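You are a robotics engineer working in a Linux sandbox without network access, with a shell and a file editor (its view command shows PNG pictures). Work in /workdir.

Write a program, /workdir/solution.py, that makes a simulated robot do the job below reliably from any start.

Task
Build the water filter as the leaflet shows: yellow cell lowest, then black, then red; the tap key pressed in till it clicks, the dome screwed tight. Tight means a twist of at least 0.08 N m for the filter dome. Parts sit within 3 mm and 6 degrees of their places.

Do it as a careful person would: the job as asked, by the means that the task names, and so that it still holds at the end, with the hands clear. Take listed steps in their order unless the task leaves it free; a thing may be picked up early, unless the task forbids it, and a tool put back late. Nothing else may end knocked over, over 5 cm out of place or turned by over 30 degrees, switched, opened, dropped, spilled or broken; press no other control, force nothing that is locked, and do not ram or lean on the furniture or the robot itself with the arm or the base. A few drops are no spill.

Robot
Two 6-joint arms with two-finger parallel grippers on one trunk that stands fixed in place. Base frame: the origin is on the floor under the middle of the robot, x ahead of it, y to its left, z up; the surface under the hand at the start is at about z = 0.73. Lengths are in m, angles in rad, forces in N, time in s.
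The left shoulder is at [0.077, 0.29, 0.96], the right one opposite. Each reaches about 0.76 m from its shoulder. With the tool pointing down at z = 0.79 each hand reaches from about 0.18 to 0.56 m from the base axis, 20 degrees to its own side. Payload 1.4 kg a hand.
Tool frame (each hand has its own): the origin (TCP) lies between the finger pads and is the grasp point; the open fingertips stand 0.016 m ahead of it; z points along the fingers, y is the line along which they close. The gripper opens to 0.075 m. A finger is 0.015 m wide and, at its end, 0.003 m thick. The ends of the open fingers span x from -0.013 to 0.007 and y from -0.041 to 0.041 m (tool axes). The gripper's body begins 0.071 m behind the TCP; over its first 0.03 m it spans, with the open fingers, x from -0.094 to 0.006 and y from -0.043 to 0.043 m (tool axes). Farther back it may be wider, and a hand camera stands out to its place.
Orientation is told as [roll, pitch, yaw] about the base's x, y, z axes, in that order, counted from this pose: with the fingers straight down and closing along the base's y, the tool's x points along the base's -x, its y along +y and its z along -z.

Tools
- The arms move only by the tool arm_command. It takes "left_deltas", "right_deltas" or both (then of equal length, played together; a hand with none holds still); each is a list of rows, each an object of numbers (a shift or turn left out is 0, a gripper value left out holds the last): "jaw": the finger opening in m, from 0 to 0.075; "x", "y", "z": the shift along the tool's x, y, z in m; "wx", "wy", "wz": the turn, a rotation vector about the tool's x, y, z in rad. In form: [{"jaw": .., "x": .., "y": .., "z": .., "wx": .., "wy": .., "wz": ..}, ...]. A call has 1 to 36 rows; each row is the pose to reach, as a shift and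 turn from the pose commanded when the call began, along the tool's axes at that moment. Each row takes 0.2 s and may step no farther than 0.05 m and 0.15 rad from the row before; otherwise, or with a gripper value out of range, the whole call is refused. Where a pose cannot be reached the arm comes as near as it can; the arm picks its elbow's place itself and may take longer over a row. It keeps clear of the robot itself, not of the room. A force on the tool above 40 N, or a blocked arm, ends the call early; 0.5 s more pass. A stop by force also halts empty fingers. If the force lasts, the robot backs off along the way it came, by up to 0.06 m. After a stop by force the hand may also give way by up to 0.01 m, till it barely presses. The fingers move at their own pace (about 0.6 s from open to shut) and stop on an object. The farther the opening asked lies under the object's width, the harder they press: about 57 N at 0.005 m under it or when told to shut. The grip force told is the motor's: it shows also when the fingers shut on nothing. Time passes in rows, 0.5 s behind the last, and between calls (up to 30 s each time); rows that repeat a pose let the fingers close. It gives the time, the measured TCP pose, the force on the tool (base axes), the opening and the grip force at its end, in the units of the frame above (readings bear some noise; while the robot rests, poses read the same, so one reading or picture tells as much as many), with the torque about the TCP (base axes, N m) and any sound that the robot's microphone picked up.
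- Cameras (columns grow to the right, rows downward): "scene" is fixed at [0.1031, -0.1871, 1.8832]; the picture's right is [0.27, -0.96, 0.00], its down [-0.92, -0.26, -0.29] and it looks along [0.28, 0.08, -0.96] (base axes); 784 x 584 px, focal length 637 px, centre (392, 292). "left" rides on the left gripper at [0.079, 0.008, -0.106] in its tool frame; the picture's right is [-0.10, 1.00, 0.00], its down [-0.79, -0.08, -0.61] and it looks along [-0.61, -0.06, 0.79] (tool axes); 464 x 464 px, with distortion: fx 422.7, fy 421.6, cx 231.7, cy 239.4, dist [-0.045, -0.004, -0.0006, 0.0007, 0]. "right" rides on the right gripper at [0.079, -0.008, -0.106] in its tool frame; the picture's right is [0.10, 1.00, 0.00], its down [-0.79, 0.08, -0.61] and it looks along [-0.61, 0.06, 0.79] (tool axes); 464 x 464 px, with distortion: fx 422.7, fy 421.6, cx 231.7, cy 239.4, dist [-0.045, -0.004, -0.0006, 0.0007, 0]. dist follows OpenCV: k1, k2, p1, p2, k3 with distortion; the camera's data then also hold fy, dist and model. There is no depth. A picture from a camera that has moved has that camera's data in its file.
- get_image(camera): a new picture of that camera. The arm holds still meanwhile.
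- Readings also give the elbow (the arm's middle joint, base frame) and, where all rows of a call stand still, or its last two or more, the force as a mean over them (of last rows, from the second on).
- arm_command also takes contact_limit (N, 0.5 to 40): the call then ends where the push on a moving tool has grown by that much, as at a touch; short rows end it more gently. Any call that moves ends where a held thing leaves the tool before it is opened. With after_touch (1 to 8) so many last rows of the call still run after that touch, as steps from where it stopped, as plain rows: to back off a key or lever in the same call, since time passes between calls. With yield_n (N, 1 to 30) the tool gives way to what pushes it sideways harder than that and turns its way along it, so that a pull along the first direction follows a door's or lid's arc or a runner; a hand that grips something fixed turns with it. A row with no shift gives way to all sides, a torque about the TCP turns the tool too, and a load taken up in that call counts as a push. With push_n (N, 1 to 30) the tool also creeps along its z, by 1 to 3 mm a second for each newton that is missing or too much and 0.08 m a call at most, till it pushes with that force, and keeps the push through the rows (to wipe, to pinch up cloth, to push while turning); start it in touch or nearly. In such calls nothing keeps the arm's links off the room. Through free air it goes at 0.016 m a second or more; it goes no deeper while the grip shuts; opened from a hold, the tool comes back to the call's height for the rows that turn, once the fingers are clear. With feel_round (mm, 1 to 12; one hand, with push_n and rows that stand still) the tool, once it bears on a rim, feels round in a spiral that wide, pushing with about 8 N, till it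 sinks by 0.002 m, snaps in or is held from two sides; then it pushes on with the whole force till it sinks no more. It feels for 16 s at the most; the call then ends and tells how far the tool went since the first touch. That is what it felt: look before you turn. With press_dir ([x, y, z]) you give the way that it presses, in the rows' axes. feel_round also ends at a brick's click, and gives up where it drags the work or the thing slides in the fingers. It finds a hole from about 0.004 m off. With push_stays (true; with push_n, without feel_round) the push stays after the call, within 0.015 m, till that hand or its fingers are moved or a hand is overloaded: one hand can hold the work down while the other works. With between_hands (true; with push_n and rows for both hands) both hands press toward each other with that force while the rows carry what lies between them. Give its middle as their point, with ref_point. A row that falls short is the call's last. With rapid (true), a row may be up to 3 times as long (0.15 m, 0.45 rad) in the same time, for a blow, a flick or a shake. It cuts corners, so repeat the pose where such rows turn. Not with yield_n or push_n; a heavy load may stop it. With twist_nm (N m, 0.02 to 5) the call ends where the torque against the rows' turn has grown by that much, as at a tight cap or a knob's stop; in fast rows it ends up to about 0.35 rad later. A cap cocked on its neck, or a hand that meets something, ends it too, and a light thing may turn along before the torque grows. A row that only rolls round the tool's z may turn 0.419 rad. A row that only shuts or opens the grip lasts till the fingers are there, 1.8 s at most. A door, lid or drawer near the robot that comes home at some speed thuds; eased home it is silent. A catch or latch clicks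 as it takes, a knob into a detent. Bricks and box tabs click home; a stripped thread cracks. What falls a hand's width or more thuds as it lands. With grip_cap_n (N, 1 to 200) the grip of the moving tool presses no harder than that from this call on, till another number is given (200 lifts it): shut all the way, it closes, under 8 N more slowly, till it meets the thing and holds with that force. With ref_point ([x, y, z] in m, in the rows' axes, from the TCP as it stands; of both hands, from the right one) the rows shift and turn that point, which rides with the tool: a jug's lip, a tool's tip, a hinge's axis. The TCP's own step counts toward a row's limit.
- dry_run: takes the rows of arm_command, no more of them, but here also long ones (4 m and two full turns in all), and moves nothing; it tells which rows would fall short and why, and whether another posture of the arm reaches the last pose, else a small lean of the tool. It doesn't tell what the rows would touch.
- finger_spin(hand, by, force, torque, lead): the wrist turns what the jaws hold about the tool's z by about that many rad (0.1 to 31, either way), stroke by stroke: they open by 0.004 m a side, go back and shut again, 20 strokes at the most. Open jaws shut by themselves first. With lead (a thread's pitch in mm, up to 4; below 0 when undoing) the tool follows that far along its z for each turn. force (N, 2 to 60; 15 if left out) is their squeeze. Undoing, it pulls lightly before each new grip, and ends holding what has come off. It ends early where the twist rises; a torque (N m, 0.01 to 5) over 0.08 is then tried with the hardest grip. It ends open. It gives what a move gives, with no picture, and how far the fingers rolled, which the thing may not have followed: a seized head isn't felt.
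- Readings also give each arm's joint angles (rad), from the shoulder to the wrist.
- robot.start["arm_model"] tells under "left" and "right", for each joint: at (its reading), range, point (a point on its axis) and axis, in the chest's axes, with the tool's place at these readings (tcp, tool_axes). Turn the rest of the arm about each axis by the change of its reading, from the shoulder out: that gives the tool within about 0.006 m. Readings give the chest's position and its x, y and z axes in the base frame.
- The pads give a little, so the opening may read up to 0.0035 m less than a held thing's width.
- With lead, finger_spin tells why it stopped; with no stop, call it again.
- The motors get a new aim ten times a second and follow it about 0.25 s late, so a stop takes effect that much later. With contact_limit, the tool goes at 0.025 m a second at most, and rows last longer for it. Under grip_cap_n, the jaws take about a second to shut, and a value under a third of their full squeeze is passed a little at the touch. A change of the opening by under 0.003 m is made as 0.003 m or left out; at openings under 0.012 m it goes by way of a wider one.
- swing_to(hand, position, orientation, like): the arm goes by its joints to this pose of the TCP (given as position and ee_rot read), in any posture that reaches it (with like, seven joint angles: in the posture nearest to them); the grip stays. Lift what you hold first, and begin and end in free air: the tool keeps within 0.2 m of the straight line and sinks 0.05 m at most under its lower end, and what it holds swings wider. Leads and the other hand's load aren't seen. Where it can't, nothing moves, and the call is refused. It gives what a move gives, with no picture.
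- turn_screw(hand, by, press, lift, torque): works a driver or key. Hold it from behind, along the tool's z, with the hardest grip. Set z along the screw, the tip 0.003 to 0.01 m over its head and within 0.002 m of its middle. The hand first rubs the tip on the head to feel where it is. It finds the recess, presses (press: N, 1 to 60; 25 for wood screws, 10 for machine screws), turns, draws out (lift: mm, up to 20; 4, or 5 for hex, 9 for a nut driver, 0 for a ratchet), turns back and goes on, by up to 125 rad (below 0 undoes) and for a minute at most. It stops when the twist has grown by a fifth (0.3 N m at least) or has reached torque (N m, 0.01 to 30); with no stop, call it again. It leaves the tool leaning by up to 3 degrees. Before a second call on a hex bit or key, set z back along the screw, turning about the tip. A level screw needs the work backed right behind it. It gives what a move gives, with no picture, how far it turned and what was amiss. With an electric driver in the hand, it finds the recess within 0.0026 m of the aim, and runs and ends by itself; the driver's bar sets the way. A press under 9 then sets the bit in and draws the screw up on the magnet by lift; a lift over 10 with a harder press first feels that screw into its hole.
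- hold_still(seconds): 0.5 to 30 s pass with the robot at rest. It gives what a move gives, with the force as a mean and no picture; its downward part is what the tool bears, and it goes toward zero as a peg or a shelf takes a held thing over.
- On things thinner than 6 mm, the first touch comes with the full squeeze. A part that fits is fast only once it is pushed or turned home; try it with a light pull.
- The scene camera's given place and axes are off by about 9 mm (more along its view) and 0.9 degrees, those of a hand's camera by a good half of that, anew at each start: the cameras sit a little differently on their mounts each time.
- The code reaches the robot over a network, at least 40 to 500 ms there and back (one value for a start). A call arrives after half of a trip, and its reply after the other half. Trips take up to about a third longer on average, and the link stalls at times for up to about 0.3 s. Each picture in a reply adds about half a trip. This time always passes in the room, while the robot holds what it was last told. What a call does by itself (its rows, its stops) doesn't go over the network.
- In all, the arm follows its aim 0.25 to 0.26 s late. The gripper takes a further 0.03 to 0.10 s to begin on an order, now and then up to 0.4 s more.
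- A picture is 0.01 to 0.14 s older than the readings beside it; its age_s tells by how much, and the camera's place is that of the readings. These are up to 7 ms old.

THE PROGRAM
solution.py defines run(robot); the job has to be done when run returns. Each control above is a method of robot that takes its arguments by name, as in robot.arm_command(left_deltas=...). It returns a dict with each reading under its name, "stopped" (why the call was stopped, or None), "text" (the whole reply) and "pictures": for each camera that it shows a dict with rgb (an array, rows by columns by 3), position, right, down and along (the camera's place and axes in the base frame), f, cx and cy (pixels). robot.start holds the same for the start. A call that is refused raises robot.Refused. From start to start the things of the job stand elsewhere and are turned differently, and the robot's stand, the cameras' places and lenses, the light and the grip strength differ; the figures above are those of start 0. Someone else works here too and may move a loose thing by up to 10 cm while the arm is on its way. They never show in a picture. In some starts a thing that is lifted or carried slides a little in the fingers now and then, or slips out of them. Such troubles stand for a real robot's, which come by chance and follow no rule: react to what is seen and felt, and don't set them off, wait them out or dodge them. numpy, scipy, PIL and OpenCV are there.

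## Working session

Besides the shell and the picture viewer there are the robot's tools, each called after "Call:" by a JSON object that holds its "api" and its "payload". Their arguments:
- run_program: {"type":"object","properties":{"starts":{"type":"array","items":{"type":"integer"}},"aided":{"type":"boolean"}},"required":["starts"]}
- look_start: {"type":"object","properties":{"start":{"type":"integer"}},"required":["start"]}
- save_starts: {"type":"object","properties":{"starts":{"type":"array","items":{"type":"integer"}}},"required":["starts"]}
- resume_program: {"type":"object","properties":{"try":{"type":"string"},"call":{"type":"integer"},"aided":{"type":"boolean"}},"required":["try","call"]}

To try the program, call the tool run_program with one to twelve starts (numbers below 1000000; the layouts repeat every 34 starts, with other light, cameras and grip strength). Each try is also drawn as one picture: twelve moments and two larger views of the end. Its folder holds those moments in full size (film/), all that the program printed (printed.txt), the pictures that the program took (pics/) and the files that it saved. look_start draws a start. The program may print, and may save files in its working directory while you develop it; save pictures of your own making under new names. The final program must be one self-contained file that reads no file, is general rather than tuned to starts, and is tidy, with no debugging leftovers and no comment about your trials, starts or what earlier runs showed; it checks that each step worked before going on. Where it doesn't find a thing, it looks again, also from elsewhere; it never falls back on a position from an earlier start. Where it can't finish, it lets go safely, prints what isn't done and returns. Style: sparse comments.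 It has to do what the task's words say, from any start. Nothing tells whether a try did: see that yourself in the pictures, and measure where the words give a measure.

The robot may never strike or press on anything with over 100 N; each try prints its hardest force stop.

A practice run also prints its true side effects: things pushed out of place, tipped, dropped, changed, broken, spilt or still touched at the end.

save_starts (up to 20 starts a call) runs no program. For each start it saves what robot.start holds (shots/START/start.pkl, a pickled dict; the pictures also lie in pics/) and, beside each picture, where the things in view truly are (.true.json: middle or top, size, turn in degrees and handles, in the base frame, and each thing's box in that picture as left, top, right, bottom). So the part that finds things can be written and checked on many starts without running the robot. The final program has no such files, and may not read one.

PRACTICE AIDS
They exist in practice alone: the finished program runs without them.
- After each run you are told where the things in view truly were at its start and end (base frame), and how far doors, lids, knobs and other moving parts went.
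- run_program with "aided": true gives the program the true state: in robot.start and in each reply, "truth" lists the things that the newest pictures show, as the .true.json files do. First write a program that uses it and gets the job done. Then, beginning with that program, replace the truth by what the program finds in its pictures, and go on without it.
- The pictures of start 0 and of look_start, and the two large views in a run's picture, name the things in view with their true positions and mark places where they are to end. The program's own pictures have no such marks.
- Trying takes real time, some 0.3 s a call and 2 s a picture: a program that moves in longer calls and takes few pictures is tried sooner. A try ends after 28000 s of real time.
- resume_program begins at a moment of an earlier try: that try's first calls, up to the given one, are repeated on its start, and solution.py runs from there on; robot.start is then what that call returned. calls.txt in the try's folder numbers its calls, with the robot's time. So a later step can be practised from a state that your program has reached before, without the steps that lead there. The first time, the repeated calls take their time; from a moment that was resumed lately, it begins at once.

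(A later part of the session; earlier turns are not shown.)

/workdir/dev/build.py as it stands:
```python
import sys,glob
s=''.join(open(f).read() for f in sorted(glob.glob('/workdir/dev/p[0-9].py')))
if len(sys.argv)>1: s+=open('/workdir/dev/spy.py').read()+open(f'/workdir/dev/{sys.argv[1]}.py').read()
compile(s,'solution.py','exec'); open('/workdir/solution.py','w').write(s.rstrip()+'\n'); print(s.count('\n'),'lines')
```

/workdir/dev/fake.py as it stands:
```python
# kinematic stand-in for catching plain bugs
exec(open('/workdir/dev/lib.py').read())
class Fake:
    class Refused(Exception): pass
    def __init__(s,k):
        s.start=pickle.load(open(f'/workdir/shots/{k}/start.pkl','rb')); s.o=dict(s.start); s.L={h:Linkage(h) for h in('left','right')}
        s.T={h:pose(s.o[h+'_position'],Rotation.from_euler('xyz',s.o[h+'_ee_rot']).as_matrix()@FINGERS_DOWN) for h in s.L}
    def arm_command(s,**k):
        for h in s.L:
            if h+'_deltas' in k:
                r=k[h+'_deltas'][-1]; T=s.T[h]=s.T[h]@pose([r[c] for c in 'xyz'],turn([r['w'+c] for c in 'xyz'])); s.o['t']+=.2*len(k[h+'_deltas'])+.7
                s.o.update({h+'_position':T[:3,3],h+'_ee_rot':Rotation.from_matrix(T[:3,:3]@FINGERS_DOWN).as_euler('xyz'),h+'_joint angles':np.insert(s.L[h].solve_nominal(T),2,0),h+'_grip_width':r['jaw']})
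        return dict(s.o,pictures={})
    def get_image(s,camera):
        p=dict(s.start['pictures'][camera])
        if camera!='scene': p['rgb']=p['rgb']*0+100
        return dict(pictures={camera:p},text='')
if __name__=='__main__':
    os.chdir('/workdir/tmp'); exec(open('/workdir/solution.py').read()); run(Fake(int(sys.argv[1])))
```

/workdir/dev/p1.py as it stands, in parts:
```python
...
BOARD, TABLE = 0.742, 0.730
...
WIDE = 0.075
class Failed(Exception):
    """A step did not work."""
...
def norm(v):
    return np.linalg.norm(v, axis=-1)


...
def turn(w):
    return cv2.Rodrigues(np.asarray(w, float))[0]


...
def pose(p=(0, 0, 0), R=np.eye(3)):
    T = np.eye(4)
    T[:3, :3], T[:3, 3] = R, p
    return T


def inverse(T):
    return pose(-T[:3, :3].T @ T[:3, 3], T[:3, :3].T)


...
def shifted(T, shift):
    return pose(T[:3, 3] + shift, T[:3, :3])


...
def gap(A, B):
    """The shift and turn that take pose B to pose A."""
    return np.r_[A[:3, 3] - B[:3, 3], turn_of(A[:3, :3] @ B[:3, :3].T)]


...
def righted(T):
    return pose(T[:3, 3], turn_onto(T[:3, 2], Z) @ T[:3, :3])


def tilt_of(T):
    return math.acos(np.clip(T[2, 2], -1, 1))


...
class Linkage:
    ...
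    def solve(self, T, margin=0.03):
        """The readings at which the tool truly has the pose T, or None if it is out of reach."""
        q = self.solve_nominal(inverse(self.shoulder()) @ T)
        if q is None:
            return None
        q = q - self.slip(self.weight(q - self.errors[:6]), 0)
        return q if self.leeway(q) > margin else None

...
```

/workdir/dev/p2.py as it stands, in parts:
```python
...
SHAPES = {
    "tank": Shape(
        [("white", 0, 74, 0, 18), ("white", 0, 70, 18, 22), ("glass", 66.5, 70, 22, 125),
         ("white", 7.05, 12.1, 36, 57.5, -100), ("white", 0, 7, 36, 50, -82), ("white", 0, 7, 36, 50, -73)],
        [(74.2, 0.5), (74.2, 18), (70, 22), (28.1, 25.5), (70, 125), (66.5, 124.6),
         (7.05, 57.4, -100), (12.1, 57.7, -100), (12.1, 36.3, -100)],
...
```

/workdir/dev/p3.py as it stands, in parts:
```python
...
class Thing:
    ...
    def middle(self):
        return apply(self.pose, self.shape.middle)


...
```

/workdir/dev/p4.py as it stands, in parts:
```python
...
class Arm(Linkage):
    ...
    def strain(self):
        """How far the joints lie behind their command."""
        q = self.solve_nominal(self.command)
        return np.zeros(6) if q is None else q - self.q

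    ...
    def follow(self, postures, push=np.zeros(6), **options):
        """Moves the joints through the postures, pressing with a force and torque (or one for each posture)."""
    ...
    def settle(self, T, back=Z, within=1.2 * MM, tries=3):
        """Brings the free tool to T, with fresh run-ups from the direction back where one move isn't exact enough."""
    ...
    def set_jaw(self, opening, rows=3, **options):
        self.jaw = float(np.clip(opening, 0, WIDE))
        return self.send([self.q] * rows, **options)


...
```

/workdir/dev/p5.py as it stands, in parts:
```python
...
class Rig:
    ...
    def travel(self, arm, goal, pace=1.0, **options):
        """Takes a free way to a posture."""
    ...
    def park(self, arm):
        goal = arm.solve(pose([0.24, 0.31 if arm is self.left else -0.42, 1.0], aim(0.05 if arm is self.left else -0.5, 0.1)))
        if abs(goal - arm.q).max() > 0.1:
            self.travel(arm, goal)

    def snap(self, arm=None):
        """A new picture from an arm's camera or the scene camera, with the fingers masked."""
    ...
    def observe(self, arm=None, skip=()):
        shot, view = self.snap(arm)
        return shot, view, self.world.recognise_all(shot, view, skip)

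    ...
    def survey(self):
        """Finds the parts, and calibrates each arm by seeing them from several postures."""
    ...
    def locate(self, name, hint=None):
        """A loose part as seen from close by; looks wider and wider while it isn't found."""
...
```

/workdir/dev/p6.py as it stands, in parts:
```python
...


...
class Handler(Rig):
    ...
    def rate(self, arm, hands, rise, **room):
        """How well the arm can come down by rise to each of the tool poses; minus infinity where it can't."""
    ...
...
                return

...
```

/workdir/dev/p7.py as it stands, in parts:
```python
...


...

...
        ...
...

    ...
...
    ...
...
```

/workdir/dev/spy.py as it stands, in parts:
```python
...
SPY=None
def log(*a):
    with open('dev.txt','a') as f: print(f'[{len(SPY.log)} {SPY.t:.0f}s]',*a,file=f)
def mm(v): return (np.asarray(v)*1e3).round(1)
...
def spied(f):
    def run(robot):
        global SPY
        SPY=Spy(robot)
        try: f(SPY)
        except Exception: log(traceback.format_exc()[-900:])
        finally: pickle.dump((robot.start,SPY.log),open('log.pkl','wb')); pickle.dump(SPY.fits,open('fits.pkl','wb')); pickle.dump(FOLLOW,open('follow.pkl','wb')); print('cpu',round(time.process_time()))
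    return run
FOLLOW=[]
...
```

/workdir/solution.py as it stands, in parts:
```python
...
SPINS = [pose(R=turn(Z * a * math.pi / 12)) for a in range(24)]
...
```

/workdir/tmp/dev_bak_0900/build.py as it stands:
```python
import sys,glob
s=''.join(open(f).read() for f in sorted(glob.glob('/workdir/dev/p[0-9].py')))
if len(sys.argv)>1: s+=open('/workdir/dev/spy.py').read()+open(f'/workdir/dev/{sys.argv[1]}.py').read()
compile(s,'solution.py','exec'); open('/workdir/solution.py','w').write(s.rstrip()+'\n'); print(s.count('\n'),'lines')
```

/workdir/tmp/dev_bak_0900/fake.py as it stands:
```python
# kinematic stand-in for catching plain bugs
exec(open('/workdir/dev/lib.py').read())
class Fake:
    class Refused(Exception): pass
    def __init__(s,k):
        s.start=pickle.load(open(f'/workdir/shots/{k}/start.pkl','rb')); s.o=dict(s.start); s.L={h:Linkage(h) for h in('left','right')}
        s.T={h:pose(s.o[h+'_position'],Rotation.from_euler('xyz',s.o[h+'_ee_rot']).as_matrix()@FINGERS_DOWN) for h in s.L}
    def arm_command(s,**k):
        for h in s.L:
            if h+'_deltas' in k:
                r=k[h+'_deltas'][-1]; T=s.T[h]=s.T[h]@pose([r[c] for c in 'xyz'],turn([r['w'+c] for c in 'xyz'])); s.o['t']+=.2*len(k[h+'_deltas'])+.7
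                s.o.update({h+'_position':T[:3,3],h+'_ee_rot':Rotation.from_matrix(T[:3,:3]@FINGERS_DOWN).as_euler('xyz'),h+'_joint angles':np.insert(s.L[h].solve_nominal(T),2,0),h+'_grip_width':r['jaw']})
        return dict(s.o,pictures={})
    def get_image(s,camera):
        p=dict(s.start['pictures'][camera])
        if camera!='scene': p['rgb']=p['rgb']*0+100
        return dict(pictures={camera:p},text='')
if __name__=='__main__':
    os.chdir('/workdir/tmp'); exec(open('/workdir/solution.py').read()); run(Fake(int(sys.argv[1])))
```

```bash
            return self.things[name]

        def places():
            if name in self.things:
                yield self.things[name].middle
            if convincing(match := self.world.seek(shot, view, name, self.world.spots(), anyhow=True)):
                yield apply(match.pose, SHAPES[name].middle)
            if hint is not None:
                yield np.r_[hint[:2], BOARD]
            for aside, ahead in itertools.product((-0.14, -0.3, -0.46, 0.0, 0.16, 0.32), (-0.12, 0.06)):
                yield np.r_[self.world.middle + [ahead, aside], BOARD]

        for place in places():
            with contextlib.suppress(Failed):
                if self.inspect(name, place):
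                    return self.things[name]
        raise Failed(f"the {name} was not found")
''')
sub('p1','import itertools\n','import contextlib\nimport itertools\n')
E
cat > dev/p6.py <<'E'


# ---------------------------------------------------------------- how the parts are held and joined

class Joint:
    """How a part is held and where it goes, in millimetres.

    The fingers close at the height grip, aside from the axis, where the part has that width. Its bottom meets
    its base at mouth above the board, sits at seat, and comes straight down by lift. Where it misses, its
    edge (of that radius) is dipped in at a lean.
    """

    def __init__(self, base, grip, width, mouth, seat, lift, radius, lean, aside=0):
        self.base, self.lean = base, lean
        self.grip, self.width, self.mouth, self.seat, self.lift, self.radius, self.aside = \
            np.array([grip, width, mouth, seat, lift, radius, aside]) * MM


STEPS = {
    "key": Joint("tank", 31, 7.6, 57.5, 42, 45, 6.6, 0.25),
    "case": Joint("tank", 39, 14, 25.5, 22, 125, 27.3, 0.05),
    "deck": Joint("tank", 22.5, 50, 125, 117, 35, 66, 0.05),
    "sleeve": Joint("deck", 61.5, 49, 143.5, 91.2, 75, 20.6, 0.11),
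    "yellow": Joint("sleeve", 16, 33, 156.2, 96, 38, 16.5, 0.13),
    "black": Joint("sleeve", 16, 33, 156.2, 116, 38, 16.5, 0.13),
    "red": Joint("sleeve", 16, 33, 156.2, 136, 38, 16.5, 0.13),
    "dome": Joint("sleeve", 17, 58, 156.2, 142.5, 60, 24.6, -0.09),
    "ring": Joint("deck", 67, 3.5, 137.5, 129.8, 85, 70, 0.05, aside=68.2),
    "lid": Joint("ring", 24, 25, 214.8, 206.8, 35, 66, 0.05),
}
TAP = np.array([-0.1, 0, 0])
SPINS = [pose(R=turn(Z * a * math.pi / 12)) for a in range(24)]
FINGERTIPS = np.array([[5.5, 0, 16], [-5, 0, 16], [-15.8, 0, 3.8]]) * MM


class Hold:
    """A way to hold a part: fingers turned by R close on its point centre, where it has that width."""

    def __init__(self, centre, R, width, awkward):
        self.hand = pose(centre - R @ [-MM, 0, 11 * MM], R)
        self.width, self.awkward = width, awkward
        self.opening = min(width + (0.024 if width > 0.02 else 0.018), WIDE)


def holds(name, pitches=np.arange(0, 0.8, 0.125)):
    joint = STEPS[name]
    return [Hold(Z * joint.grip + Y * aside, aim(math.pi / 2 * (name == "key"), pitch), joint.width, 0.6 * abs(pitch))
            for pitch in pitches for aside in {joint.aside, -joint.aside}]


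def stem_holds(leans=(0, 0.2, 0.4, 0.6)):
    """Holds across the key's stem, which leave its paddle free for the other hand."""
    return [Hold(Z * (6 if flip > 0 else 3.5) * MM,
                 turn(Z * roll) @ turn(-Y * (lean + 0.4 * (flip < 0))) @ np.array([[0, 0, 1], [0, -flip, 0], [flip, 0, 0]]),
                 0.014, 0.8 * abs(roll) + 0.3 * abs(lean) + 0.2 * (flip < 0))
            for flip, lean, roll in itertools.product((1, -1), leans, (0, -0.2, 0.2, -0.4, 0.4))]


def twins(name):
    """The turns that leave a part looking the same."""
    if name == "key":
        return SPINS[::12]
    return SPINS + [S @ pose(Z * 0.02, turn(X * math.pi)) for S in SPINS if name in CELLS]


def upward(hand):
    """The steepest way up that lies between the fingers."""
    return unit(Z - hand[:3, 1] * hand[2, 1])


def entry(name, hand):
    """How far a part goes into its mouth before it is let go; hand is the tool's pose in the part's frame."""
    joint = STEPS[name]
    if name in CELLS:
        return apply(hand, FINGERTIPS)[:, 2].min() - 1.5 * MM
    return joint.mouth - joint.seat - 6 * MM * (name == "key")


class Handler(Rig):
    """Picks parts up and puts them down."""

    SNUG = np.diag(np.array([0.8 * MM, 0.3 * MM, 0.8 * MM, 0.008, 0.02, 0.008]) ** 2)
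    SLIDING = np.diag(np.array([4 * MM, 0.3 * MM, 4 * MM, 0.01, 0.12, 0.01]) ** 2)

    def rate(self, arm, hands, rise, **room):
        """How well the arm can come down by rise to each of the tool poses; minus infinity where it can't."""
        ways = {}
        for i, T in enumerate(hands):
            if T[2, 2] < 0.2 and (low := arm.solve(T, 0.06)) is not None:
                if (high := arm.solve(shifted(T, upward(T) * rise), 0.06)) is not None:
                    ways[i] = [low, (low + high) / 2, high]
        rates = np.full(len(hands), -np.inf)
        if ways:
            q = np.array(list(ways.values()))
            free = self.room(arm, alone=True, held=None, **room).clearance(q.reshape(-1, 6)).reshape(-1, 3).min(1)
            leeway = np.minimum(q - arm.LOW, arm.HIGH - q).min((1, 2))
            ease = (np.minimum(free / 0.015, 1) + 0.7 * np.minimum(leeway / 0.35, 1)
                    - 0.15 * abs(q[:, 0, 4] - math.pi / 2) - 0.08 * abs(q[:, 0, 5]))
            rates[list(ways)] = np.where(free > 2 * MM, ease, -np.inf)
        return rates

    def standoff(self, name):
        return SHAPES[name].height - STEPS[name].grip + 0.035

    def picks(self, thing, options):
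        """The ways to pick a thing up with one of the holds, the best first: rating, arm, hold and twin."""
        found, turns = [], twins(thing.name)
        for arm, hold in itertools.product(self.arms, options):
            rates = self.rate(arm, [thing.pose @ S @ hold.hand for S in turns], self.standoff(thing.name),
                              opening=hold.opening, snug=[thing.name])
            if rates.max() > -np.inf:
                found.append((rates.max() - hold.awkward, arm, hold, turns[rates.argmax()]))
        return sorted(found, key=lambda way: -way[0])

    def pick(self, thing, arm, hold, twin):
        name = thing.name
        self.park(arm.other)
        arm.jaw = hold.opening
        hand = thing.pose @ twin @ hold.hand
        self.travel(arm, arm.solve(shifted(hand, upward(hand) * self.standoff(name)), 0))
        seen = name in self.observe(arm)[2]
        thing.close_looks = 0
        if not seen:
            raise Failed(f"the {name} is not where it was")
        hand = thing.pose @ twin @ hold.hand
        arm.settle(hand, upward(hand), 1.8 * MM)
        self.grasp(arm, name, hold, thing.pose @ twin)
        del self.things[name]
        arm.glide(shifted(hand, 0.03 * Z), stride=0.012)

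    def grasp(self, arm, name, hold, T):
        """Closes the fingers on a part that has the pose T, which centres it and squares it between them."""
        arm.set_jaw(0, 5)
        if abs(arm.opening + 1.2 * MM - hold.width) > 2.8 * MM:
            arm.set_jaw(hold.opening)
            raise Failed(f"the {name} did not come to lie well in the fingers")
        planned = inverse(hold.hand)
        miss = gap(inverse(arm.pose) @ T, planned)
        arm.held, arm.grip = Thing(name, nudged(planned, miss * [1, 0, 1, 0, 1, 0]), self.SNUG), arm.opening

    def gauge(self, arm, cameras):
        """Measures the held part, which may have slid, and the things around it in the same pictures."""
        held, hand = arm.held, arm.pose
        L = both(hand[:3, :3]) @ lever(held.assumed[:3, 3] - 0.01 * Z)
        part = self.things[held.name] = Thing(held.name, hand @ held.assumed, L @ self.SLIDING @ L.T)
        for camera in cameras:
            self.observe(camera)
        del self.things[held.name]
        slid, snug = gap(part.pose, part.assumed), L @ self.SNUG @ L.T
        if slid @ np.linalg.solve(snug + part.doubt, slid) < 12:
            part.spread = snug
            self.world.adjust()
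        else:
            held.assumed = inverse(arm.pose) @ part.pose
        held.pose = inverse(arm.pose) @ part.pose
        return part.close_looks

    def release(self, arm, rise):
        held, arm.held = arm.held, None
        T = arm.pose @ held.pose
        arm.set_jaw(arm.grip + (0.007 if held.name == "key" else 0.014), 4)
        self.things[held.name] = Thing(held.name, T, doubt_of(2 * MM, 3 * MM, 0.04, 0.04))
        self.back_off(arm, rise)

    def back_off(self, arm, rise):
        """Raises the hand by as much of rise as it can reach."""
        hand = arm.pose
        for share in (1, 0.7, 0.4, 0.2):
            if arm.solve(goal := shifted(hand, upward(hand) * rise * share), 0.02) is not None:
                arm.glide(goal, stride=0.012)
                return

    def free_spots(self, name, arm):
        """Roomy places on the board that suit the arm, the best first."""
        grid = np.array(list(itertools.product(np.arange(-0.16, 0.11, 0.025), np.arange(-0.38, 0.39, 0.025))))
        girth = SHAPES[name].radius
        grid = grid[(grid[:, 0] > girth - 0.19) & (grid[:, 0] < 0.13 - girth) & (abs(grid[:, 1]) < 0.42 - girth)]
        grid = grid + self.world.middle
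        room = np.min([norm(grid - t.middle[:2]) - t.shape.radius - girth for t in self.things.values() if t.name != name], 0)
        worth = np.minimum(room, 0.06) - 0.12 * norm(grid - [0.4, 0.24 * arm.sign])
        spots = []
        for i in np.argsort(-worth):
            if room[i] > 0.008 and all(norm(grid[i] - spot) > 0.06 for spot in spots):
                spots.append(grid[i])
        return spots[:5]

    def landing(self, arm, name, hand, opening):
        """The best way to put a part down on the board, held at hand: its rating and the part's pose."""
        best = (-np.inf, None)
        for rank, spot in enumerate(self.free_spots(name, arm)):
            for tilt in (0,) if name == "key" else (0, -0.3, 0.3, -0.6, 0.6, -1.57, 1.57):
                R = LYING_KEY if name == "key" else turn(Y * tilt)
                poses = [resting(SHAPES[name], spot, S[:3, :3] @ R) for S in SPINS]
                rates = self.rate(arm, [T @ hand for T in poses], 0.04, opening=opening, ignore=[name], snug=[name])
                rates = rates - 0.1 * rank - 1.5 * abs(tilt)
                if name == "key":
                    rates = rates + [T[:2, 2] @ unit([0.06, 0.3 * arm.sign] - spot) for T in poses]
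                best = max(best, (rates.max(), poses[rates.argmax()]), key=lambda way: way[0])
                if rates.max() > 1:
                    return best
        return best

    def put_down(self, arm):
        name, hand = arm.held.name, inverse(arm.held.pose)
        rating, T = self.landing(arm, name, hand, arm.grip + 0.014)
        if rating == -np.inf:
            raise Failed(f"there is no place to put the {name} down")
        self.travel(arm, arm.solve(shifted(T @ hand, 0.04 * Z), 0))
        self.gauge(arm, [arm])
        arm.follow(arm.line(T @ inverse(arm.held.pose), stride=0.008))
        arm.follow([arm.q] * 3, np.r_[-1.5 * Z, 0, 0, 0])
        self.release(arm, self.standoff(name))

    def relocate(self, thing):
        """Sets a part that can't be taken to its seat as it lies onto a better place, and more upright."""
        name = thing.name
        options = stem_holds(np.arange(-1, 1.1, 0.25)) if name == "key" else holds(name, np.arange(-2.4, 2.5, 0.2))
        ways = [(rating + self.landing(arm, name, hold.hand, hold.width + 0.014)[0], arm, hold, twin)
                for rating, arm, hold, twin in self.picks(thing, options)[:12]]
        rating, arm, hold, twin = max(ways, key=lambda way: way[0], default=[-np.inf] * 4)
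        if rating == -np.inf:
            raise Failed(f"the {name} lies where it can't be taken")
        self.pick(thing, arm, hold, twin)
        self.put_down(arm)
E
cat > dev/p7.py <<'E'


# ---------------------------------------------------------------- building the filter

def pressing(force):
    return np.r_[-force * Z, 0, 0, 0]


class Builder(Handler):
    """Does the leaflet's steps."""

    def seat(self, name, height=None):
        """The part's pose on its base, at its seat's height or another one."""
        base = righted(self.things[STEPS[name].base].pose)
        x, y, _ = apply(base, TAP * (name == "key"))
        return pose([x, y, BOARD + (STEPS[name].seat if height is None else height)], base[:3, :3])

    def renew_stack(self):
        """Lets the next pictures tell afresh where the tank and its parts are, since they may have shifted."""
        for name in ["tank", *self.built]:
            old = self.things[name]
            T = righted(old.pose)
            T[2, 3] = BOARD + (STEPS[name].seat if name in STEPS else 0)
            self.things[name] = Thing(name, T, doubt_of(1.5 * MM, 0.3 * MM, 0.004, 0.02))
            self.things[name].close_looks = old.close_looks

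    def rate_puts(self, arm, name, hand, width):
        goal = self.seat(name, STEPS[name].mouth - entry(name, hand))
        turns = twins(name)[:len(SPINS)]
        return self.rate(arm, [goal @ S @ hand for S in turns], STEPS[name].lift, opening=width + 0.006,
                         ignore=[name] + ["tank"] * (name == "key"), snug=["tank", *self.built])

    def fetch(self, thing):
        """Takes a part in a hold in which it can be set in; tells the arm, or None if there's no such hold."""
        name = thing.name
        if name == "key" and tilt_of(thing.pose) > 0.7:
            return self.fetch_lying_key(thing)
        ways = []
        for rating, arm, hold, twin in self.picks(thing, holds(name)):
            puts = self.rate_puts(arm, name, hold.hand, hold.width)
            ways.append((0.7 * rating + puts.max() + 0.5 * np.isfinite(puts).mean(), arm, hold, twin))
        rating, arm, hold, twin = max(ways, key=lambda way: way[0], default=[-np.inf] * 4)
        if rating == -np.inf:
            return None
        self.pick(thing, arm, hold, twin)
        return arm

    def meeting(self, giver, offered, grip):
        """The best pose in which one hand offers the key and the other takes it with the hold grip."""
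        taker, options = giver.other, []
        offering = self.room(giver, opening=0.013, held=None, alone=True)
        taking = self.room(taker, opening=grip.opening, held=None, alone=True)
        for _ in range(2500):
            R = aim(self.rng.uniform(-1.7, 0.3) * giver.sign, self.rng.uniform(0.3, 1.5)) @ turn(Z * self.rng.uniform(-2, 2))
            hand = pose(self.rng.uniform([0.3, -0.12, 0.94], [0.44, 0.12, 1.06]), R)
            if (offer := giver.solve(hand, 0.2)) is None:
                continue
            for twin in twins("key"):
                T = hand @ offered @ twin @ grip.hand
                take, wait = (taker.solve(shifted(T, -back * T[:3, 2]), 0.15) for back in (0, 0.05))
                if take is not None and wait is not None:
                    a, b = offering.body, taking.body
                    apart = cdist(a.centres(offer[None])[0], b.centres(take[None])[0]) - a.radii[:, None] - b.radii
                    apart[np.ix_(a.tips, b.tips)] = 1
                    free = min(offering.clearance([offer])[0], taking.clearance([take, wait]).min(), 0.04)
                    ease = min(giver.leeway(offer), taker.leeway(take), 0.5)
                    if apart.min() > 0.018 and free > 0.015:
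                        options.append((min(apart.min(), 0.035) * 40 + free * 20 + ease, hand, twin))
            if len(options) > 40:
                break
        return max(options, key=lambda o: o[0], default=None)

    def fetch_lying_key(self, thing):
        """Picks the key up by its stem and hands it over to be held by its paddle."""
        grips = {}
        for arm in self.arms:
            rated = [(self.rate_puts(arm, "key", hold.hand, hold.width).max() - hold.awkward, hold)
                     for hold in holds("key", (0, 0.15, 0.3, 0.45))]
            grips[arm] = max(rated, key=lambda o: o[0])
        for _, giver, hold, twin in self.picks(thing, stem_holds())[:10]:
            rating, grip = grips[giver.other]
            if rating > -np.inf and self.meeting(giver, inverse(hold.hand), grip):
                self.pick(thing, giver, hold, twin)
                self.hand_over(giver, grip)
                return giver.other
        return None

    def hand_over(self, giver, grip):
        taker = giver.other
        self.gauge(giver, [giver])
        if not (meeting := self.meeting(giver, giver.held.pose, grip)):
            raise Failed("the hands can't meet")
        _, hand, twin = meeting
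        self.travel(giver, giver.solve(hand, 0))

        def before(distance):
            return giver.pose @ giver.held.pose @ twin @ grip.hand @ pose(-Z * distance)

        taker.jaw = grip.opening + 0.004
        self.travel(taker, taker.solve(before(0.05), 0))
        self.gauge(giver, [giver, taker])
        taker.glide(before(0.022))
        self.gauge(giver, [taker, giver])
        taker.settle(before(0), -before(0)[:3, 2])
        self.grasp(taker, "key", grip, giver.pose @ giver.held.pose @ twin)
        giver.held = None
        giver.set_jaw(0.034, 4)
        giver.glide(giver.pose @ pose(-Z * 0.05))
        giver.set_jaw(WIDE)
        self.gauge(taker, [giver, taker])
        self.park(giver)

    def enter(self, arm, mouth, depth, radius, lean, toward):
        """Lowers the held part into its mouth under a light push; tells by how much it stays short of the depth.

        With a lean, its edge dips in first and leads it to the middle before it is righted.
        """
        hand, dip, bias = inverse(arm.held.pose), radius * abs(lean), toward * 2 * MM * bool(lean)
        tilted = pose(mouth[:3, 3], turn(np.cross(Z, toward) * lean) @ mouth[:3, :3])
        arm.settle(shifted(tilted, Z * (dip + 2.5 * MM) - bias) @ hand)
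        sunk = min(dip + 2 * MM, depth)
        stages = [(shifted(tilted, -bias), 3, 0, 0),
                  (shifted(tilted, -bias - Z * MM), 2, 0.2, 1.5),
                  (shifted(tilted, -Z * sunk / 2), 3, 1, 2),
                  (shifted(mouth, -Z * sunk), math.ceil(abs(lean) / 0.025) + 1, 1, 2.5),
                  (shifted(mouth, -Z * depth), 3 + math.ceil(depth / 0.006), 0, 2.5),
                  (shifted(mouth, -Z * depth), 2, 0, 4)]
        if not lean:
            stages = [(shifted(mouth, -Z * sunk), 4, 0, 0), (shifted(mouth, -Z * sunk), 3, 0, 2), *stages[-2:]]
        postures, pushes, A, push = [], [], arm.pose @ arm.held.pose, np.zeros(6)
        for B, rows, sideways, down in stages:
            B, last, push = shifted(B, arm.offset), push, pressing(down) + np.r_[toward * sideways, 0, 0, 0]
            for share in np.arange(1, rows + 1) / rows:
                postures.append(arm.solve(nudged(A, gap(B, A) * share) @ hand, 0))
                pushes.append(last + (push - last) * share)
            A = B
        if any(q is None for q in postures):
            raise Failed("out of reach")
        arm.follow(postures, pushes)
        return (arm.pose @ arm.held.pose)[2, 3] - mouth[2, 3] + depth

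    def insert(self, arm):
        """Carries the held part to its mouth and sets it in."""
        name = arm.held.name
        joint = STEPS[name]
        self.gauge(arm, [arm])
        rates = self.rate_puts(arm, name, inverse(arm.held.pose), arm.grip)
        if rates.max() == -np.inf:
            raise Failed(f"the {name} can't be set in as it is held")
        twin = twins(name)[rates.argmax()]

        def over(height):
            return self.seat(name, joint.mouth + height) @ twin @ inverse(arm.held.pose)

        self.travel(arm, arm.solve(over(joint.lift - entry(name, inverse(arm.held.pose))), 0))
        self.renew_stack()
        self.gauge(arm, [arm])
        if not any(self.things[base].close_looks for base in ("tank", joint.base)):
            raise Failed("the tank is not where it was")
        for angle in (None, 0, math.pi, math.pi / 2, -math.pi / 2):
            arm.glide(over(0.012), stride=0.012)
            self.renew_stack()
            self.gauge(arm, [arm])
            depth = entry(name, inverse(arm.held.pose))
            toward = turn(Z * (angle or 0)) @ unit(arm.pose[:3, 0] * [1, 1, 0])
            with contextlib.suppress(Unreachable):
                if self.enter(arm, self.seat(name, joint.mouth) @ twin, depth, joint.radius,
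                              0 if angle is None else joint.lean, toward) < min(2.5 * MM, 0.6 * depth):
                    return twin
        arm.glide(over(0.012), stride=0.012)
        raise Failed(f"the {name} does not go in")

    def press_key(self, arm, twin):
        """Pushes the held key harder and harder, till it clicks."""
        arm.heard = ""
        for force in (6, 9, 11, 12.5, 14, 16, 18, 20):
            q = arm.solve(self.seat("key", (arm.pose @ arm.held.pose)[2, 3] - BOARD) @ twin @ inverse(arm.held.pose), 0)
            arm.follow([arm.q if q is None else q] * 3, pressing(force))
            if clicked := "snap" in arm.heard or "click" in arm.heard:
                break
        arm.follow([arm.q] * 2, pressing(2))
        return clicked

    def sits(self, name):
        thing, seat = self.things[name], self.seat(name)
        miss = thing.middle - apply(seat, thing.shape.middle)
        askew = abs(thing.pose[:3, 0] @ seat[:3, 1]) if name == "key" else 0
        return norm(miss[:2]) < 3 * MM and abs(miss[2]) < 2.5 * MM and max(tilt_of(thing.pose), askew) < 0.09

    def check(self, arm, name):
        """Makes sure by sight that a part that has been let go sits in its place."""
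        self.renew_stack()
        if name not in self.observe(arm)[2] or not self.sits(name):
            self.observe(self.look_at(self.things[name].middle))
        if not self.things[name].close_looks or not self.sits(name):
            raise Failed(f"the {name} does not sit right")

    def recover(self):
        """Gets both hands empty and clear."""
        for arm in self.arms:
            with contextlib.suppress(Failed):
                if not arm.held and arm.jaw < 0.02:
                    arm.set_jaw(0.03)
                if self.room(arm, held=None).clearance([arm.q])[0] < 0.06:
                    self.back_off(arm, 0.08)
        for arm in sorted(self.arms, key=lambda a: bool(a.held)):
            with contextlib.suppress(Failed):
                if arm.held:
                    self.put_down(arm)
                self.park(arm)

    def fit(self, name, hint):
        thing = self.locate(name, hint)
        if not (arm := self.fetch(thing)):
            self.relocate(thing)
            raise Failed(f"the {name} had to be set down elsewhere first")
        twin = self.insert(arm)
        clicked = name != "key" or self.press_key(arm, twin)
        self.release(arm, STEPS[name].lift)
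        if not clicked:
            raise Failed("the key did not click")
        if name in ("yellow", "black"):
            self.things[name].pose = self.seat(name)
        else:
            self.things[name] = Thing(name, self.seat(name) @ twin, doubt_of(2 * MM, 2 * MM, 0.04, 0.04))
            self.check(arm, name)

    def do_step(self, name):
        hint = None
        for _ in range(6):
            try:
                self.fit(name, hint)
                self.built.append(name)
                return
            except Failed as trouble:
                print(f"{trouble}; trying again")
                hint = trouble.place if isinstance(trouble, Dropped) else hint
                self.recover()
        raise Failed(f"the {name} could not be fitted")
E
python - <<'E'
exec(open('/workdir/dev/ed.py').read())
sub('p1','class Dropped(Failed):','''class Unreachable(Failed):
    """A pose is out of an arm's reach."""

    def __init__(self):
        super().__init__("a pose was out of reach")


class Dropped(Failed):''')
for f in('p4','p5','p7'): sub(f,'Failed("out of reach")','Unreachable',0)
E
cat > tmp/plan1.py <<'E'
exec(open('/workdir/dev/lib.py').read())
exec(open('/workdir/dev/fake.py').read().split("if __name__")[0].split('\n',2)[2])
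TR=pickle.load(open('tmp/truth.pkl','rb'))
class Stop(Exception): pass
for k in eval(sys.argv[1]):
    rig=Builder(Fake(0)); T={SHORT.get(n):t for n,t in TR[k].items()}; ax=np.array(T['tank']['centre'][:2])+[.019,0]; rig.world.middle=ax; rig.margin=.015
    for n in SHAPES:
        c=ax if n=='tank' else np.array(T[n]['centre']); R=turn(Z*math.radians(T[n]['yaw']+float(sys.argv[2])))@LYING_KEY if n=='key' else np.eye(3)
        rig.things[n]=Thing(n,resting(SHAPES[n],c,R,rig.world.floor(c)),STANDING)
    out=''; t0=time.time()
    for n in STEPS:
        def pick(thing,arm,hold,twin):
            global out
            r=rig.rate(arm,[thing.pose@twin@hold.hand],rig.standoff(n),opening=hold.opening,snug=[n])[0]
            p=rig.rate_puts(arm,n,hold.hand,hold.width) if n!='key' else np.zeros(1)
            out+=' %s:%s%.2f/%.1f/%.1f'%(n[:3],arm.side[0],hold.awkward/.6,r,p.max())
        def ho(g,grip):
            global out
            out+='(%.2f)'%(grip.awkward/.6)
        rig.pick=pick; rig.hand_over=ho
        if not rig.fetch(rig.things[n]): out+=f' {n}:NONE'
        rig.things[n]=Thing(n,rig.seat(n),STANDING); rig.built.append(n)
    print(k,out,round(time.time()-t0))
E
(python tmp/plan1.py "range(0,17)" 90 > tmp/o1 2>&1 & python tmp/plan1.py "range(17,34)" 90 > tmp/o2 2>&1; wait); cat tmp/o1 tmp/o2
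```

```text
0  key:r0.20/1.6/0.0(0.15) cas:l0.38/1.7/1.7 dec:l0.38/1.6/1.7 sle:r0.50/1.7/1.7 yel:r0.50/1.6/1.2 bla:r0.50/1.7/1.2 red:r0.50/1.7/1.2 dom:r0.50/1.5/1.7 rin:l0.62/1.7/1.7 lid:r0.62/1.7/1.7 2
1  key:r0.00/1.6/0.0(0.00) cas:l0.38/1.7/1.7 dec:l0.25/1.7/1.7 sle:l0.38/1.7/1.7 yel:r0.62/1.6/1.2 bla:r0.38/1.7/1.2 red:r0.38/1.7/1.2 dom:r0.62/1.6/1.7 rin:l0.50/1.7/1.7 lid:r0.50/1.5/1.7 2
2  key:NONE cas:l0.38/1.7/1.7 dec:l0.25/1.7/1.7 sle:l0.38/1.7/1.7 yel:r0.38/1.6/1.2 bla:r0.38/1.7/1.2 red:r0.38/1.7/1.2 dom:r0.38/1.7/1.7 rin:l0.62/1.6/1.7 lid:r0.50/1.5/1.7 1
3  key:r0.00/1.7/0.0(0.15) cas:l0.38/1.7/1.7 dec:l0.38/1.6/1.7 sle:l0.50/1.7/1.7 yel:r0.50/1.7/1.2 bla:r0.50/1.7/1.2 red:r0.50/1.7/1.2 dom:r0.50/1.6/1.7 rin:l0.62/1.7/1.7 lid:r0.62/1.6/1.7 2
4  key:r0.00/1.4/0.0(0.15) cas:l0.50/1.7/1.5 dec:l0.38/1.6/1.7 sle:l0.62/1.5/1.7 yel:r0.62/1.7/1.2 bla:l0.75/1.7/1.3 red:r0.62/1.7/1.2 dom:l0.50/1.7/1.7 rin:l0.62/1.7/1.7 lid:r0.75/1.7/1.7 1
5  key:r0.33/1.7/0.0(0.15) cas:l0.38/1.7/1.7 dec:l0.38/1.6/1.7 sle:l0.50/1.7/1.7 yel:r0.50/1.6/1.2 bla:r0.75/1.6/1.2 red:r0.50/1.7/1.2 dom:r0.50/1.7/1.7 rin:l0.62/1.7/1.7 lid:r0.62/1.6/1.7 1
6  key:r0.33/1.6/0.0(0.00) cas:l0.38/1.7/1.7 dec:l0.25/1.7/1.7 sle:l0.38/1.7/1.7 yel:r0.38/1.7/1.2 bla:r0.50/1.6/1.2 red:r0.38/1.7/1.2 dom:r0.62/1.6/1.7 rin:l0.50/1.7/1.7 lid:r0.50/1.7/1.7 1
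7  key:r0.27/0.8/0.0(0.00) cas:l0.38/1.7/1.7 dec:l0.25/1.7/1.7 sle:l0.38/1.7/1.7 yel:r0.38/1.7/1.2 bla:r0.38/1.7/1.2 red:l0.75/1.7/1.3 dom:r0.75/0.8/1.6 rin:l0.50/1.7/1.7 lid:r0.50/1.5/1.7 1
8  key:r0.33/1.7/0.0(0.15) cas:r0.38/1.7/1.7 dec:l0.38/1.6/1.7 sle:l0.50/1.7/1.7 yel:r0.50/1.7/1.2 bla:r0.50/1.7/1.2 red:r0.50/1.7/1.2 dom:r0.50/1.7/1.7 rin:l0.62/1.7/1.7 lid:r0.62/1.7/1.7 1
9  key:r0.43/1.6/0.0(0.15) cas:l0.38/1.7/1.7 dec:l0.38/1.6/1.7 sle:l0.50/1.6/1.7 yel:r0.50/1.7/1.2 bla:r0.50/1.6/1.2 red:r0.50/1.5/1.2 dom:r0.50/1.7/1.7 rin:l0.62/1.7/1.7 lid:r0.62/1.6/1.7 1
10  key:r0.20/1.6/0.0(0.15) cas:l0.38/1.7/1.7 dec:l0.38/1.6/1.7 sle:l0.50/1.7/1.7 yel:r0.50/1.7/1.2 bla:r0.50/1.7/1.2 red:r0.50/1.6/1.2 dom:r0.50/1.6/1.7 rin:l0.62/1.7/1.7 lid:r0.62/1.7/1.7 1
11  key:r0.00/1.5/0.0(0.15) cas:l0.50/1.6/1.5 dec:l0.38/1.6/1.7 sle:l0.50/1.7/1.7 yel:r0.62/1.7/1.2 bla:l0.75/1.7/1.3 red:r0.62/0.9/1.2 dom:l0.50/1.7/1.7 rin:l0.62/1.7/1.7 lid:r0.75/1.7/1.7 2
12  key:r0.00/1.5/0.0(0.00) cas:l0.38/1.7/1.7 dec:l0.38/1.6/1.7 sle:l0.50/1.7/1.7 yel:r0.50/1.7/1.2 bla:r0.75/1.7/1.3 red:l0.75/1.5/1.3 dom:r0.62/1.6/1.7 rin:l0.50/1.7/1.7 lid:r0.62/1.7/1.7 2
13  key:r0.43/1.6/0.0(0.15) cas:l0.38/1.7/1.7 dec:l0.38/1.6/1.7 sle:l0.50/1.7/1.7 yel:r0.50/1.7/1.2 bla:r0.50/1.7/1.2 red:r0.50/1.6/1.2 dom:r0.50/1.7/1.7 rin:l0.62/1.7/1.7 lid:r0.62/1.7/1.7 1
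14  key:r0.00/1.6/0.0(0.15) cas:l0.25/1.7/1.6 dec:l0.12/1.7/1.6 sle:l0.38/1.7/1.7 yel:l0.50/1.7/1.2 bla:l0.25/1.7/1.2 red:r0.50/1.7/1.2 dom:r0.75/1.1/1.7 rin:l0.50/1.7/1.7 lid:l0.50/1.5/1.7 2
15  key:r0.00/1.6/0.0(0.00) cas:l0.38/1.7/1.7 dec:l0.25/1.7/1.7 sle:l0.38/1.7/1.7 yel:r0.38/1.6/1.2 bla:r0.38/1.7/1.2 red:l0.75/1.3/1.3 dom:r0.50/1.6/1.7 rin:l0.50/1.6/1.7 lid:r0.50/1.5/1.7 2
16  key:r0.10/1.6/0.0(0.15) cas:l0.38/1.7/1.7 dec:l0.38/1.6/1.7 sle:l0.50/1.6/1.7 yel:r0.50/1.3/1.2 bla:r0.50/1.7/1.2 red:r0.50/1.7/1.2 dom:r0.50/1.6/1.7 rin:l0.62/1.6/1.7 lid:r0.62/1.7/1.7 2
17  key:l0.00/1.5/0.0(0.30) cas:l0.25/1.7/1.6 dec:l0.25/1.7/1.7 sle:l0.38/1.7/1.7 yel:r0.62/1.7/1.2 bla:l0.38/1.7/1.2 red:r0.62/1.7/1.2 dom:r0.62/1.5/1.7 rin:l0.50/1.7/1.7 lid:l0.50/1.6/1.7 2
18  key:l0.00/1.5/0.0(0.15) cas:r0.50/1.7/1.5 dec:l0.50/1.4/1.7 sle:l0.62/1.7/1.7 yel:r0.62/1.7/1.2 bla:r0.62/1.7/1.2 red:r0.75/1.6/1.2 dom:r0.62/1.7/1.7 rin:l0.75/1.7/1.7 lid:r0.75/1.7/1.7 2
19  key:l0.00/1.6/0.0(0.30) cas:l0.50/1.7/1.5 dec:l0.38/1.6/1.7 sle:l0.62/1.7/1.7 yel:l0.75/1.7/1.3 bla:r0.62/1.6/1.2 red:r0.62/1.7/1.2 dom:l0.50/1.7/1.7 rin:l0.62/1.7/1.7 lid:r0.75/1.7/1.7 1
20  key:r0.00/1.6/0.0(0.15) cas:l0.38/1.7/1.7 dec:l0.38/1.6/1.7 sle:l0.50/1.7/1.7 yel:r0.50/1.7/1.2 bla:r0.50/1.6/1.2 red:r0.50/1.7/1.2 dom:r0.50/1.7/1.7 rin:l0.62/1.7/1.7 lid:r0.62/1.6/1.7 2
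21  key:r0.00/1.7/0.0(0.15) cas:l0.38/1.7/1.7 dec:l0.38/1.6/1.7 sle:l0.50/1.7/1.7 yel:r0.50/1.7/1.2 bla:r0.50/1.7/1.2 red:r0.75/1.5/1.2 dom:r0.50/1.6/1.7 rin:l0.62/1.7/1.7 lid:r0.62/1.7/1.7 2
22  key:l0.63/1.3/0.0(0.15) cas:r0.38/1.7/1.7 dec:l0.38/1.6/1.7 sle:l0.50/1.7/1.7 yel:r0.50/1.7/1.2 bla:r0.50/1.6/1.2 red:r0.50/1.7/1.2 dom:r0.50/1.7/1.7 rin:l0.62/1.7/1.7 lid:r0.62/1.6/1.7 2
23  key:r0.63/0.5/0.0(0.15) cas:r0.38/1.7/1.7 dec:l0.38/1.6/1.7 sle:l0.50/1.7/1.7 yel:r0.50/1.7/1.2 bla:r0.75/1.6/1.2 red:r0.50/1.7/1.2 dom:r0.50/1.6/1.7 rin:l0.62/1.7/1.7 lid:r0.62/1.5/1.7 1
24  key:r0.27/1.7/0.0(0.15) cas:l0.38/1.7/1.7 dec:l0.38/1.6/1.7 sle:l0.50/1.7/1.7 yel:r0.50/1.6/1.2 bla:r0.75/1.6/1.2 red:r0.50/1.6/1.2 dom:r0.50/1.7/1.7 rin:l0.62/1.7/1.7 lid:r0.62/1.7/1.7 2
25  key:r0.90/1.5/0.0(0.15) cas:l0.38/1.7/1.7 dec:l0.25/1.7/1.7 sle:l0.38/1.7/1.7 yel:r0.38/1.7/1.2 bla:r0.38/1.7/1.2 red:r0.38/1.7/1.2 dom:r0.38/1.7/1.7 rin:l0.62/1.6/1.7 lid:r0.50/1.6/1.7 1
26  key:l0.73/1.5/0.0(0.15) cas:l0.38/1.7/1.7 dec:l0.38/1.6/1.7 sle:l0.62/1.1/1.6 yel:l0.75/1.5/1.3 bla:r0.75/1.7/1.3 red:r0.75/1.7/1.3 dom:l0.38/1.7/1.7 rin:l0.50/1.7/1.7 lid:r0.62/1.7/1.7 2
27  key:r0.60/1.6/0.0(0.15) cas:l0.38/1.7/1.7 dec:l0.38/1.6/1.7 sle:l0.50/1.7/1.7 yel:r0.50/1.6/1.2 bla:r0.50/1.7/1.2 red:r0.50/1.7/1.2 dom:r0.50/1.6/1.7 rin:l0.62/1.7/1.7 lid:r0.62/1.7/1.7 1
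28  key:l0.33/1.1/0.0(0.15) cas:l0.25/1.7/1.6 dec:l0.12/1.7/1.6 sle:l0.38/1.7/1.7 yel:l0.25/1.7/1.2 bla:l0.25/1.7/1.2 red:l0.25/1.6/1.2 dom:r0.62/1.6/1.7 rin:l0.50/1.7/1.7 lid:r0.62/1.5/1.7 1
29  key:NONE cas:l0.25/1.7/1.6 dec:l0.12/1.7/1.6 sle:l0.38/1.7/1.7 yel:r0.50/1.7/1.2 bla:l0.25/1.7/1.2 red:r0.50/1.7/1.2 dom:r0.75/0.7/1.7 rin:l0.50/1.7/1.7 lid:r0.62/1.5/1.7 1
30  key:r0.33/1.7/0.0(0.00) cas:r0.38/1.7/1.7 dec:l0.25/1.7/1.7 sleeve:NONE yel:r0.38/1.7/1.2 bla:r0.38/1.6/1.2 red:r0.38/0.9/1.2 dom:r0.50/1.7/1.7 rin:l0.50/1.7/1.7 lid:r0.50/1.5/1.7 1
31  key:r0.27/1.5/0.0(0.00) cas:l0.38/1.7/1.7 dec:l0.38/1.6/1.7 sle:l0.50/1.7/1.7 yel:l0.38/1.6/1.2 bla:l0.38/1.7/1.2 red:r0.75/1.6/1.3 dom:r0.62/1.7/1.7 rin:l0.50/1.7/1.7 lid:r0.62/1.7/1.7 2
32  key:l0.00/1.7/0.0(0.15) cas:l0.38/1.7/1.7 dec:l0.25/1.7/1.7 sle:l0.38/1.7/1.7 yel:r0.38/1.7/1.2 bla:r0.38/1.6/1.2 red:r0.38/1.7/1.2 dom:r0.38/1.7/1.7 rin:l0.50/1.6/1.7 lid:r0.50/1.6/1.7 2
33  key:NONE cas:l0.38/1.7/1.7 dec:l0.25/1.7/1.7 sle:l0.38/1.7/1.7 yel:r0.38/1.7/1.2 bla:r0.38/1.7/1.2 red:r0.38/1.7/1.2 dom:r0.38/1.6/1.7 rin:l0.50/1.6/1.7 lid:r0.50/1.6/1.7 1
```

```bash
cd /workdir && cat >> dev/p7.py <<'E'

    def widest_arc(self):
        """The arm and hold that can turn the dome farthest at a stroke, and the spins it runs from and to."""
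        ways = []
        for arm, hold in itertools.product(self.arms, holds("dome")):
            rates = self.rate(arm, [self.seat("dome") @ S @ hold.hand for S in SPINS], 0.06, opening=WIDE, snug=["dome"])
            rates = np.tile(rates, 2)
            for first, steps in itertools.product(range(len(SPINS)), range(2, 11)):
                worth = min(rates[first:first + steps + 1].min(), 1.3) + 0.12 * steps - hold.awkward
                ways.append((worth, arm, hold, (first + steps) * math.pi / 12, first * math.pi / 12))
        worth, *way = max(ways, key=lambda way: way[0])
        if worth == -np.inf:
            raise Failed("the dome can't be turned from anywhere")
        return way

    def build(self):
        self.survey()
        self.locate("tank")
        for name in STEPS:
            self.do_step(name)
            if name == "dome":
                self.tighten()


def run(robot):
    builder = Builder(robot)
    try:
        builder.build()
    except (Failed, robot.Refused) as trouble:
        print(f"Stopped: {trouble}. Not done: {', '.join(name for name in STEPS if name not in builder.built)}.")
    builder.recover()
E
cat >> dev/spy.py <<'E'
def rel(a,b): return mm(gap(a,b))
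def wrap(cls,name,after=None,before=None):
    f=getattr(cls,name)
    def g(self,*a,**k):
        c=before(self,*a,**k) if before else None
        try: r=f(self,*a,**k)
        except Failed as e:
            if not getattr(e,'told',0): e.told=1; log('  FAIL in',name,':',e,'@',[x.name+':%d'%x.lineno for x in traceback.extract_tb(e.__traceback__) if x.name!='g'][:4])
            raise
        if after: after(self,r,c,*a,**k)
        return r
    setattr(cls,name,g)
def tru(n):
    t=SPY.truth; return (mm(np.array(t[n]['centre'])-t['tank']['centre']-[.019,0,0]).round().astype(int).tolist(),t[n]['tilt'],t[n]['yaw']) if n in t else None
def _tag(s,n): SPY.tag=n; log('==',n)
wrap(Builder,'do_step',before=_tag)
wrap(Builder,'fit')
wrap(Builder,'survey',lambda s,r,c:log('survey missing',[n for n in SHAPES if n not in s.things or not s.things[n].close_looks]))
wrap(Builder,'inspect',lambda s,r,c,n,p:log(' inspect',n,p.round(3),r,r and ('tilt %.0f'%math.degrees(tilt_of(s.things[n].pose)),mm(s.things[n].middle-s.things['tank'].pose[:3,3]-.0625*Z)),tru(n)))
wrap(Builder,'pick',lambda s,r,c,t,a,h,S:log(' pick',t.name,a.side,'awk %.2f w %.1f/%.1f'%(h.awkward/.6,a.grip*1e3,a.opening*1e3),rel(a.held.pose,inverse(h.hand))[[0,2,4]]))
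wrap(Builder,'gauge',lambda s,r,c,a,cs:(r==0 or a.held.assumed is not c[0] or norm(gap(a.held.pose,c[1])[:3])>.001) and log('  gauge',r,'SLID' if a.held.assumed is not c[0] else '',rel(a.held.pose,c[1])),before=lambda s,a,cs:(a.held.assumed,a.held.pose))
wrap(Builder,'enter',lambda s,r,c,a,m,d,ra,l,t:log(' enter lean',l,'depth',mm(d),'short',mm(r),rel(a.pose@a.held.pose,m)[[0,1,3,4]]))
wrap(Builder,'press_key',lambda s,r,c,a,S:log(' press',r,rel(a.pose@a.held.pose,s.seat('key')@S),FOLLOW[-2]['push'][2]))
wrap(Builder,'check',lambda s,r,c,a,n:log(' check',n,rel(s.things[n].pose,s.seat(n))[:5],'true',tru(n)))
wrap(Builder,'put_down',lambda s,r,c,a:log(' put down',c,s.things[c].middle.round(3),'tilt %.2f'%tilt_of(s.things[c].pose)),before=lambda s,a:a.held.name)
wrap(Builder,'hand_over',lambda s,r,c,g,h:log(' handed over w %.1f'%(g.other.grip*1e3),rel(g.other.held.pose,inverse(h.hand))))
_run=run
E
cat > dev/x5.py <<'E'
def tighten(self):
    robot=self.robot; robot.tag='screw'; log('== screw')
    arm,hold,a0,a1=self.widest_arc(); log(arm.side,'pitch %.2f arc %.0f'%(hold.awkward/.6,math.degrees(a0-a1)))
    self.park(arm.other); D=righted(self.things['dome'].pose); D=pose(D[:3,3],self.seat('dome')[:3,:3])
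    at=lambda a:D@pose(R=turn(Z*a))@hold.hand
    arm.jaw=WIDE; self.travel(arm,arm.solve(shifted(at(a0),.06*Z),0)); self.renew_stack(); self.observe(arm); D[:3,3]=self.things['dome'].pose[:3,3]
    def tell(w):
        self.snap(arm); t=robot.truth; l=robot.log[-2]
        log(w,'z %.1f'%((arm.pose@inverse(hold.hand))[2,3]*1e3-742),'ft',l[arm.side+'_ft_torque'][2],l[arm.side+'_wrist_force'][2],'lag',mm(arm.strain()[3:]).round(),[t[n]['yaw'] for n in('dome','sleeve','deck','tank')],t['dome']['centre'][2],t['dome']['tilt'])
    def spin(): return a+gap(arm.pose,at(a))[5]
    tight=False
    for stroke in range(8):
        arm.settle(at(a0)); arm.set_jaw(0,5); a=a0; D[:3,3]=(arm.pose@inverse(hold.hand))[:3,3]; arm.offset[:]=0
        while a>a1+.05 and not tight:
            A=np.arange(a,max(a-.75,a1),-.06)[1:]
            if not len(A): break
            r=arm.follow([arm.solve(at(b),0) for b in A],pressing(4),twist_nm=.15); a=A[-1]; a=spin(); D[2,3]=(arm.pose@inverse(hold.hand))[2,3]
            tell('s%d a %.2f'%(stroke,a0-a)); tight=bool(r)
        if tight: break
        arm.set_jaw(WIDE,4); arm.follow([arm.solve(at(b),0) for b in np.arange(a,a0,.12)])
    if tight:
        b=a
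        for k in range(8 if robot.start['right_position'][0]*1e4%2<1 else 3):
            b-=.03; q=arm.solve(at(b),0)
            if q is None: break
            arm.follow([q]*3,pressing(4)); a=spin(); tell('  more %.2f a %.3f'%(a0-b,a0-a))
    arm.set_jaw(WIDE,4); self.back_off(arm,.06)
    STEPS['dome'].seat=D[2,3]-BOARD
Builder.tighten=tighten
run=spied(_run)
E
python dev/build.py x5 && timeout 300 python dev/fake.py 0; tail -20 tmp/dev.txt; rm tmp/dev.txt
```

```text
1882 lines
cpu 251
[52 69s]  inspect tank [ 0.534 -0.461  0.742] False False None
[54 72s]  inspect tank [ 0.354 -0.001  0.742] False False None
[56 74s]  inspect tank [ 0.534 -0.001  0.742] False False None
[59 80s]  inspect tank [0.354 0.159 0.742] False False None
[61 82s]  inspect tank [0.534 0.159 0.742] False False None
[63 84s]  inspect tank [0.354 0.319 0.742] False False None
[65 86s] Traceback (most recent call last):
  File "<string>", line 1816, in run
  File "<string>", line 1779, in run
  File "<string>", line 1769, in build
  File "<string>", line 1286, in locate
  File "<string>", line 1831, in g
  File "<string>", line 1257, in inspect
  File "<string>", line 1257, in <genexpr>
  File "<string>", line 840, in seek
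  File "<string>", line 1808, in _f
  File "<string>", line 621, in find
  File "<string>", line 532, in slide
ZeroDivisionError: division by zero
```

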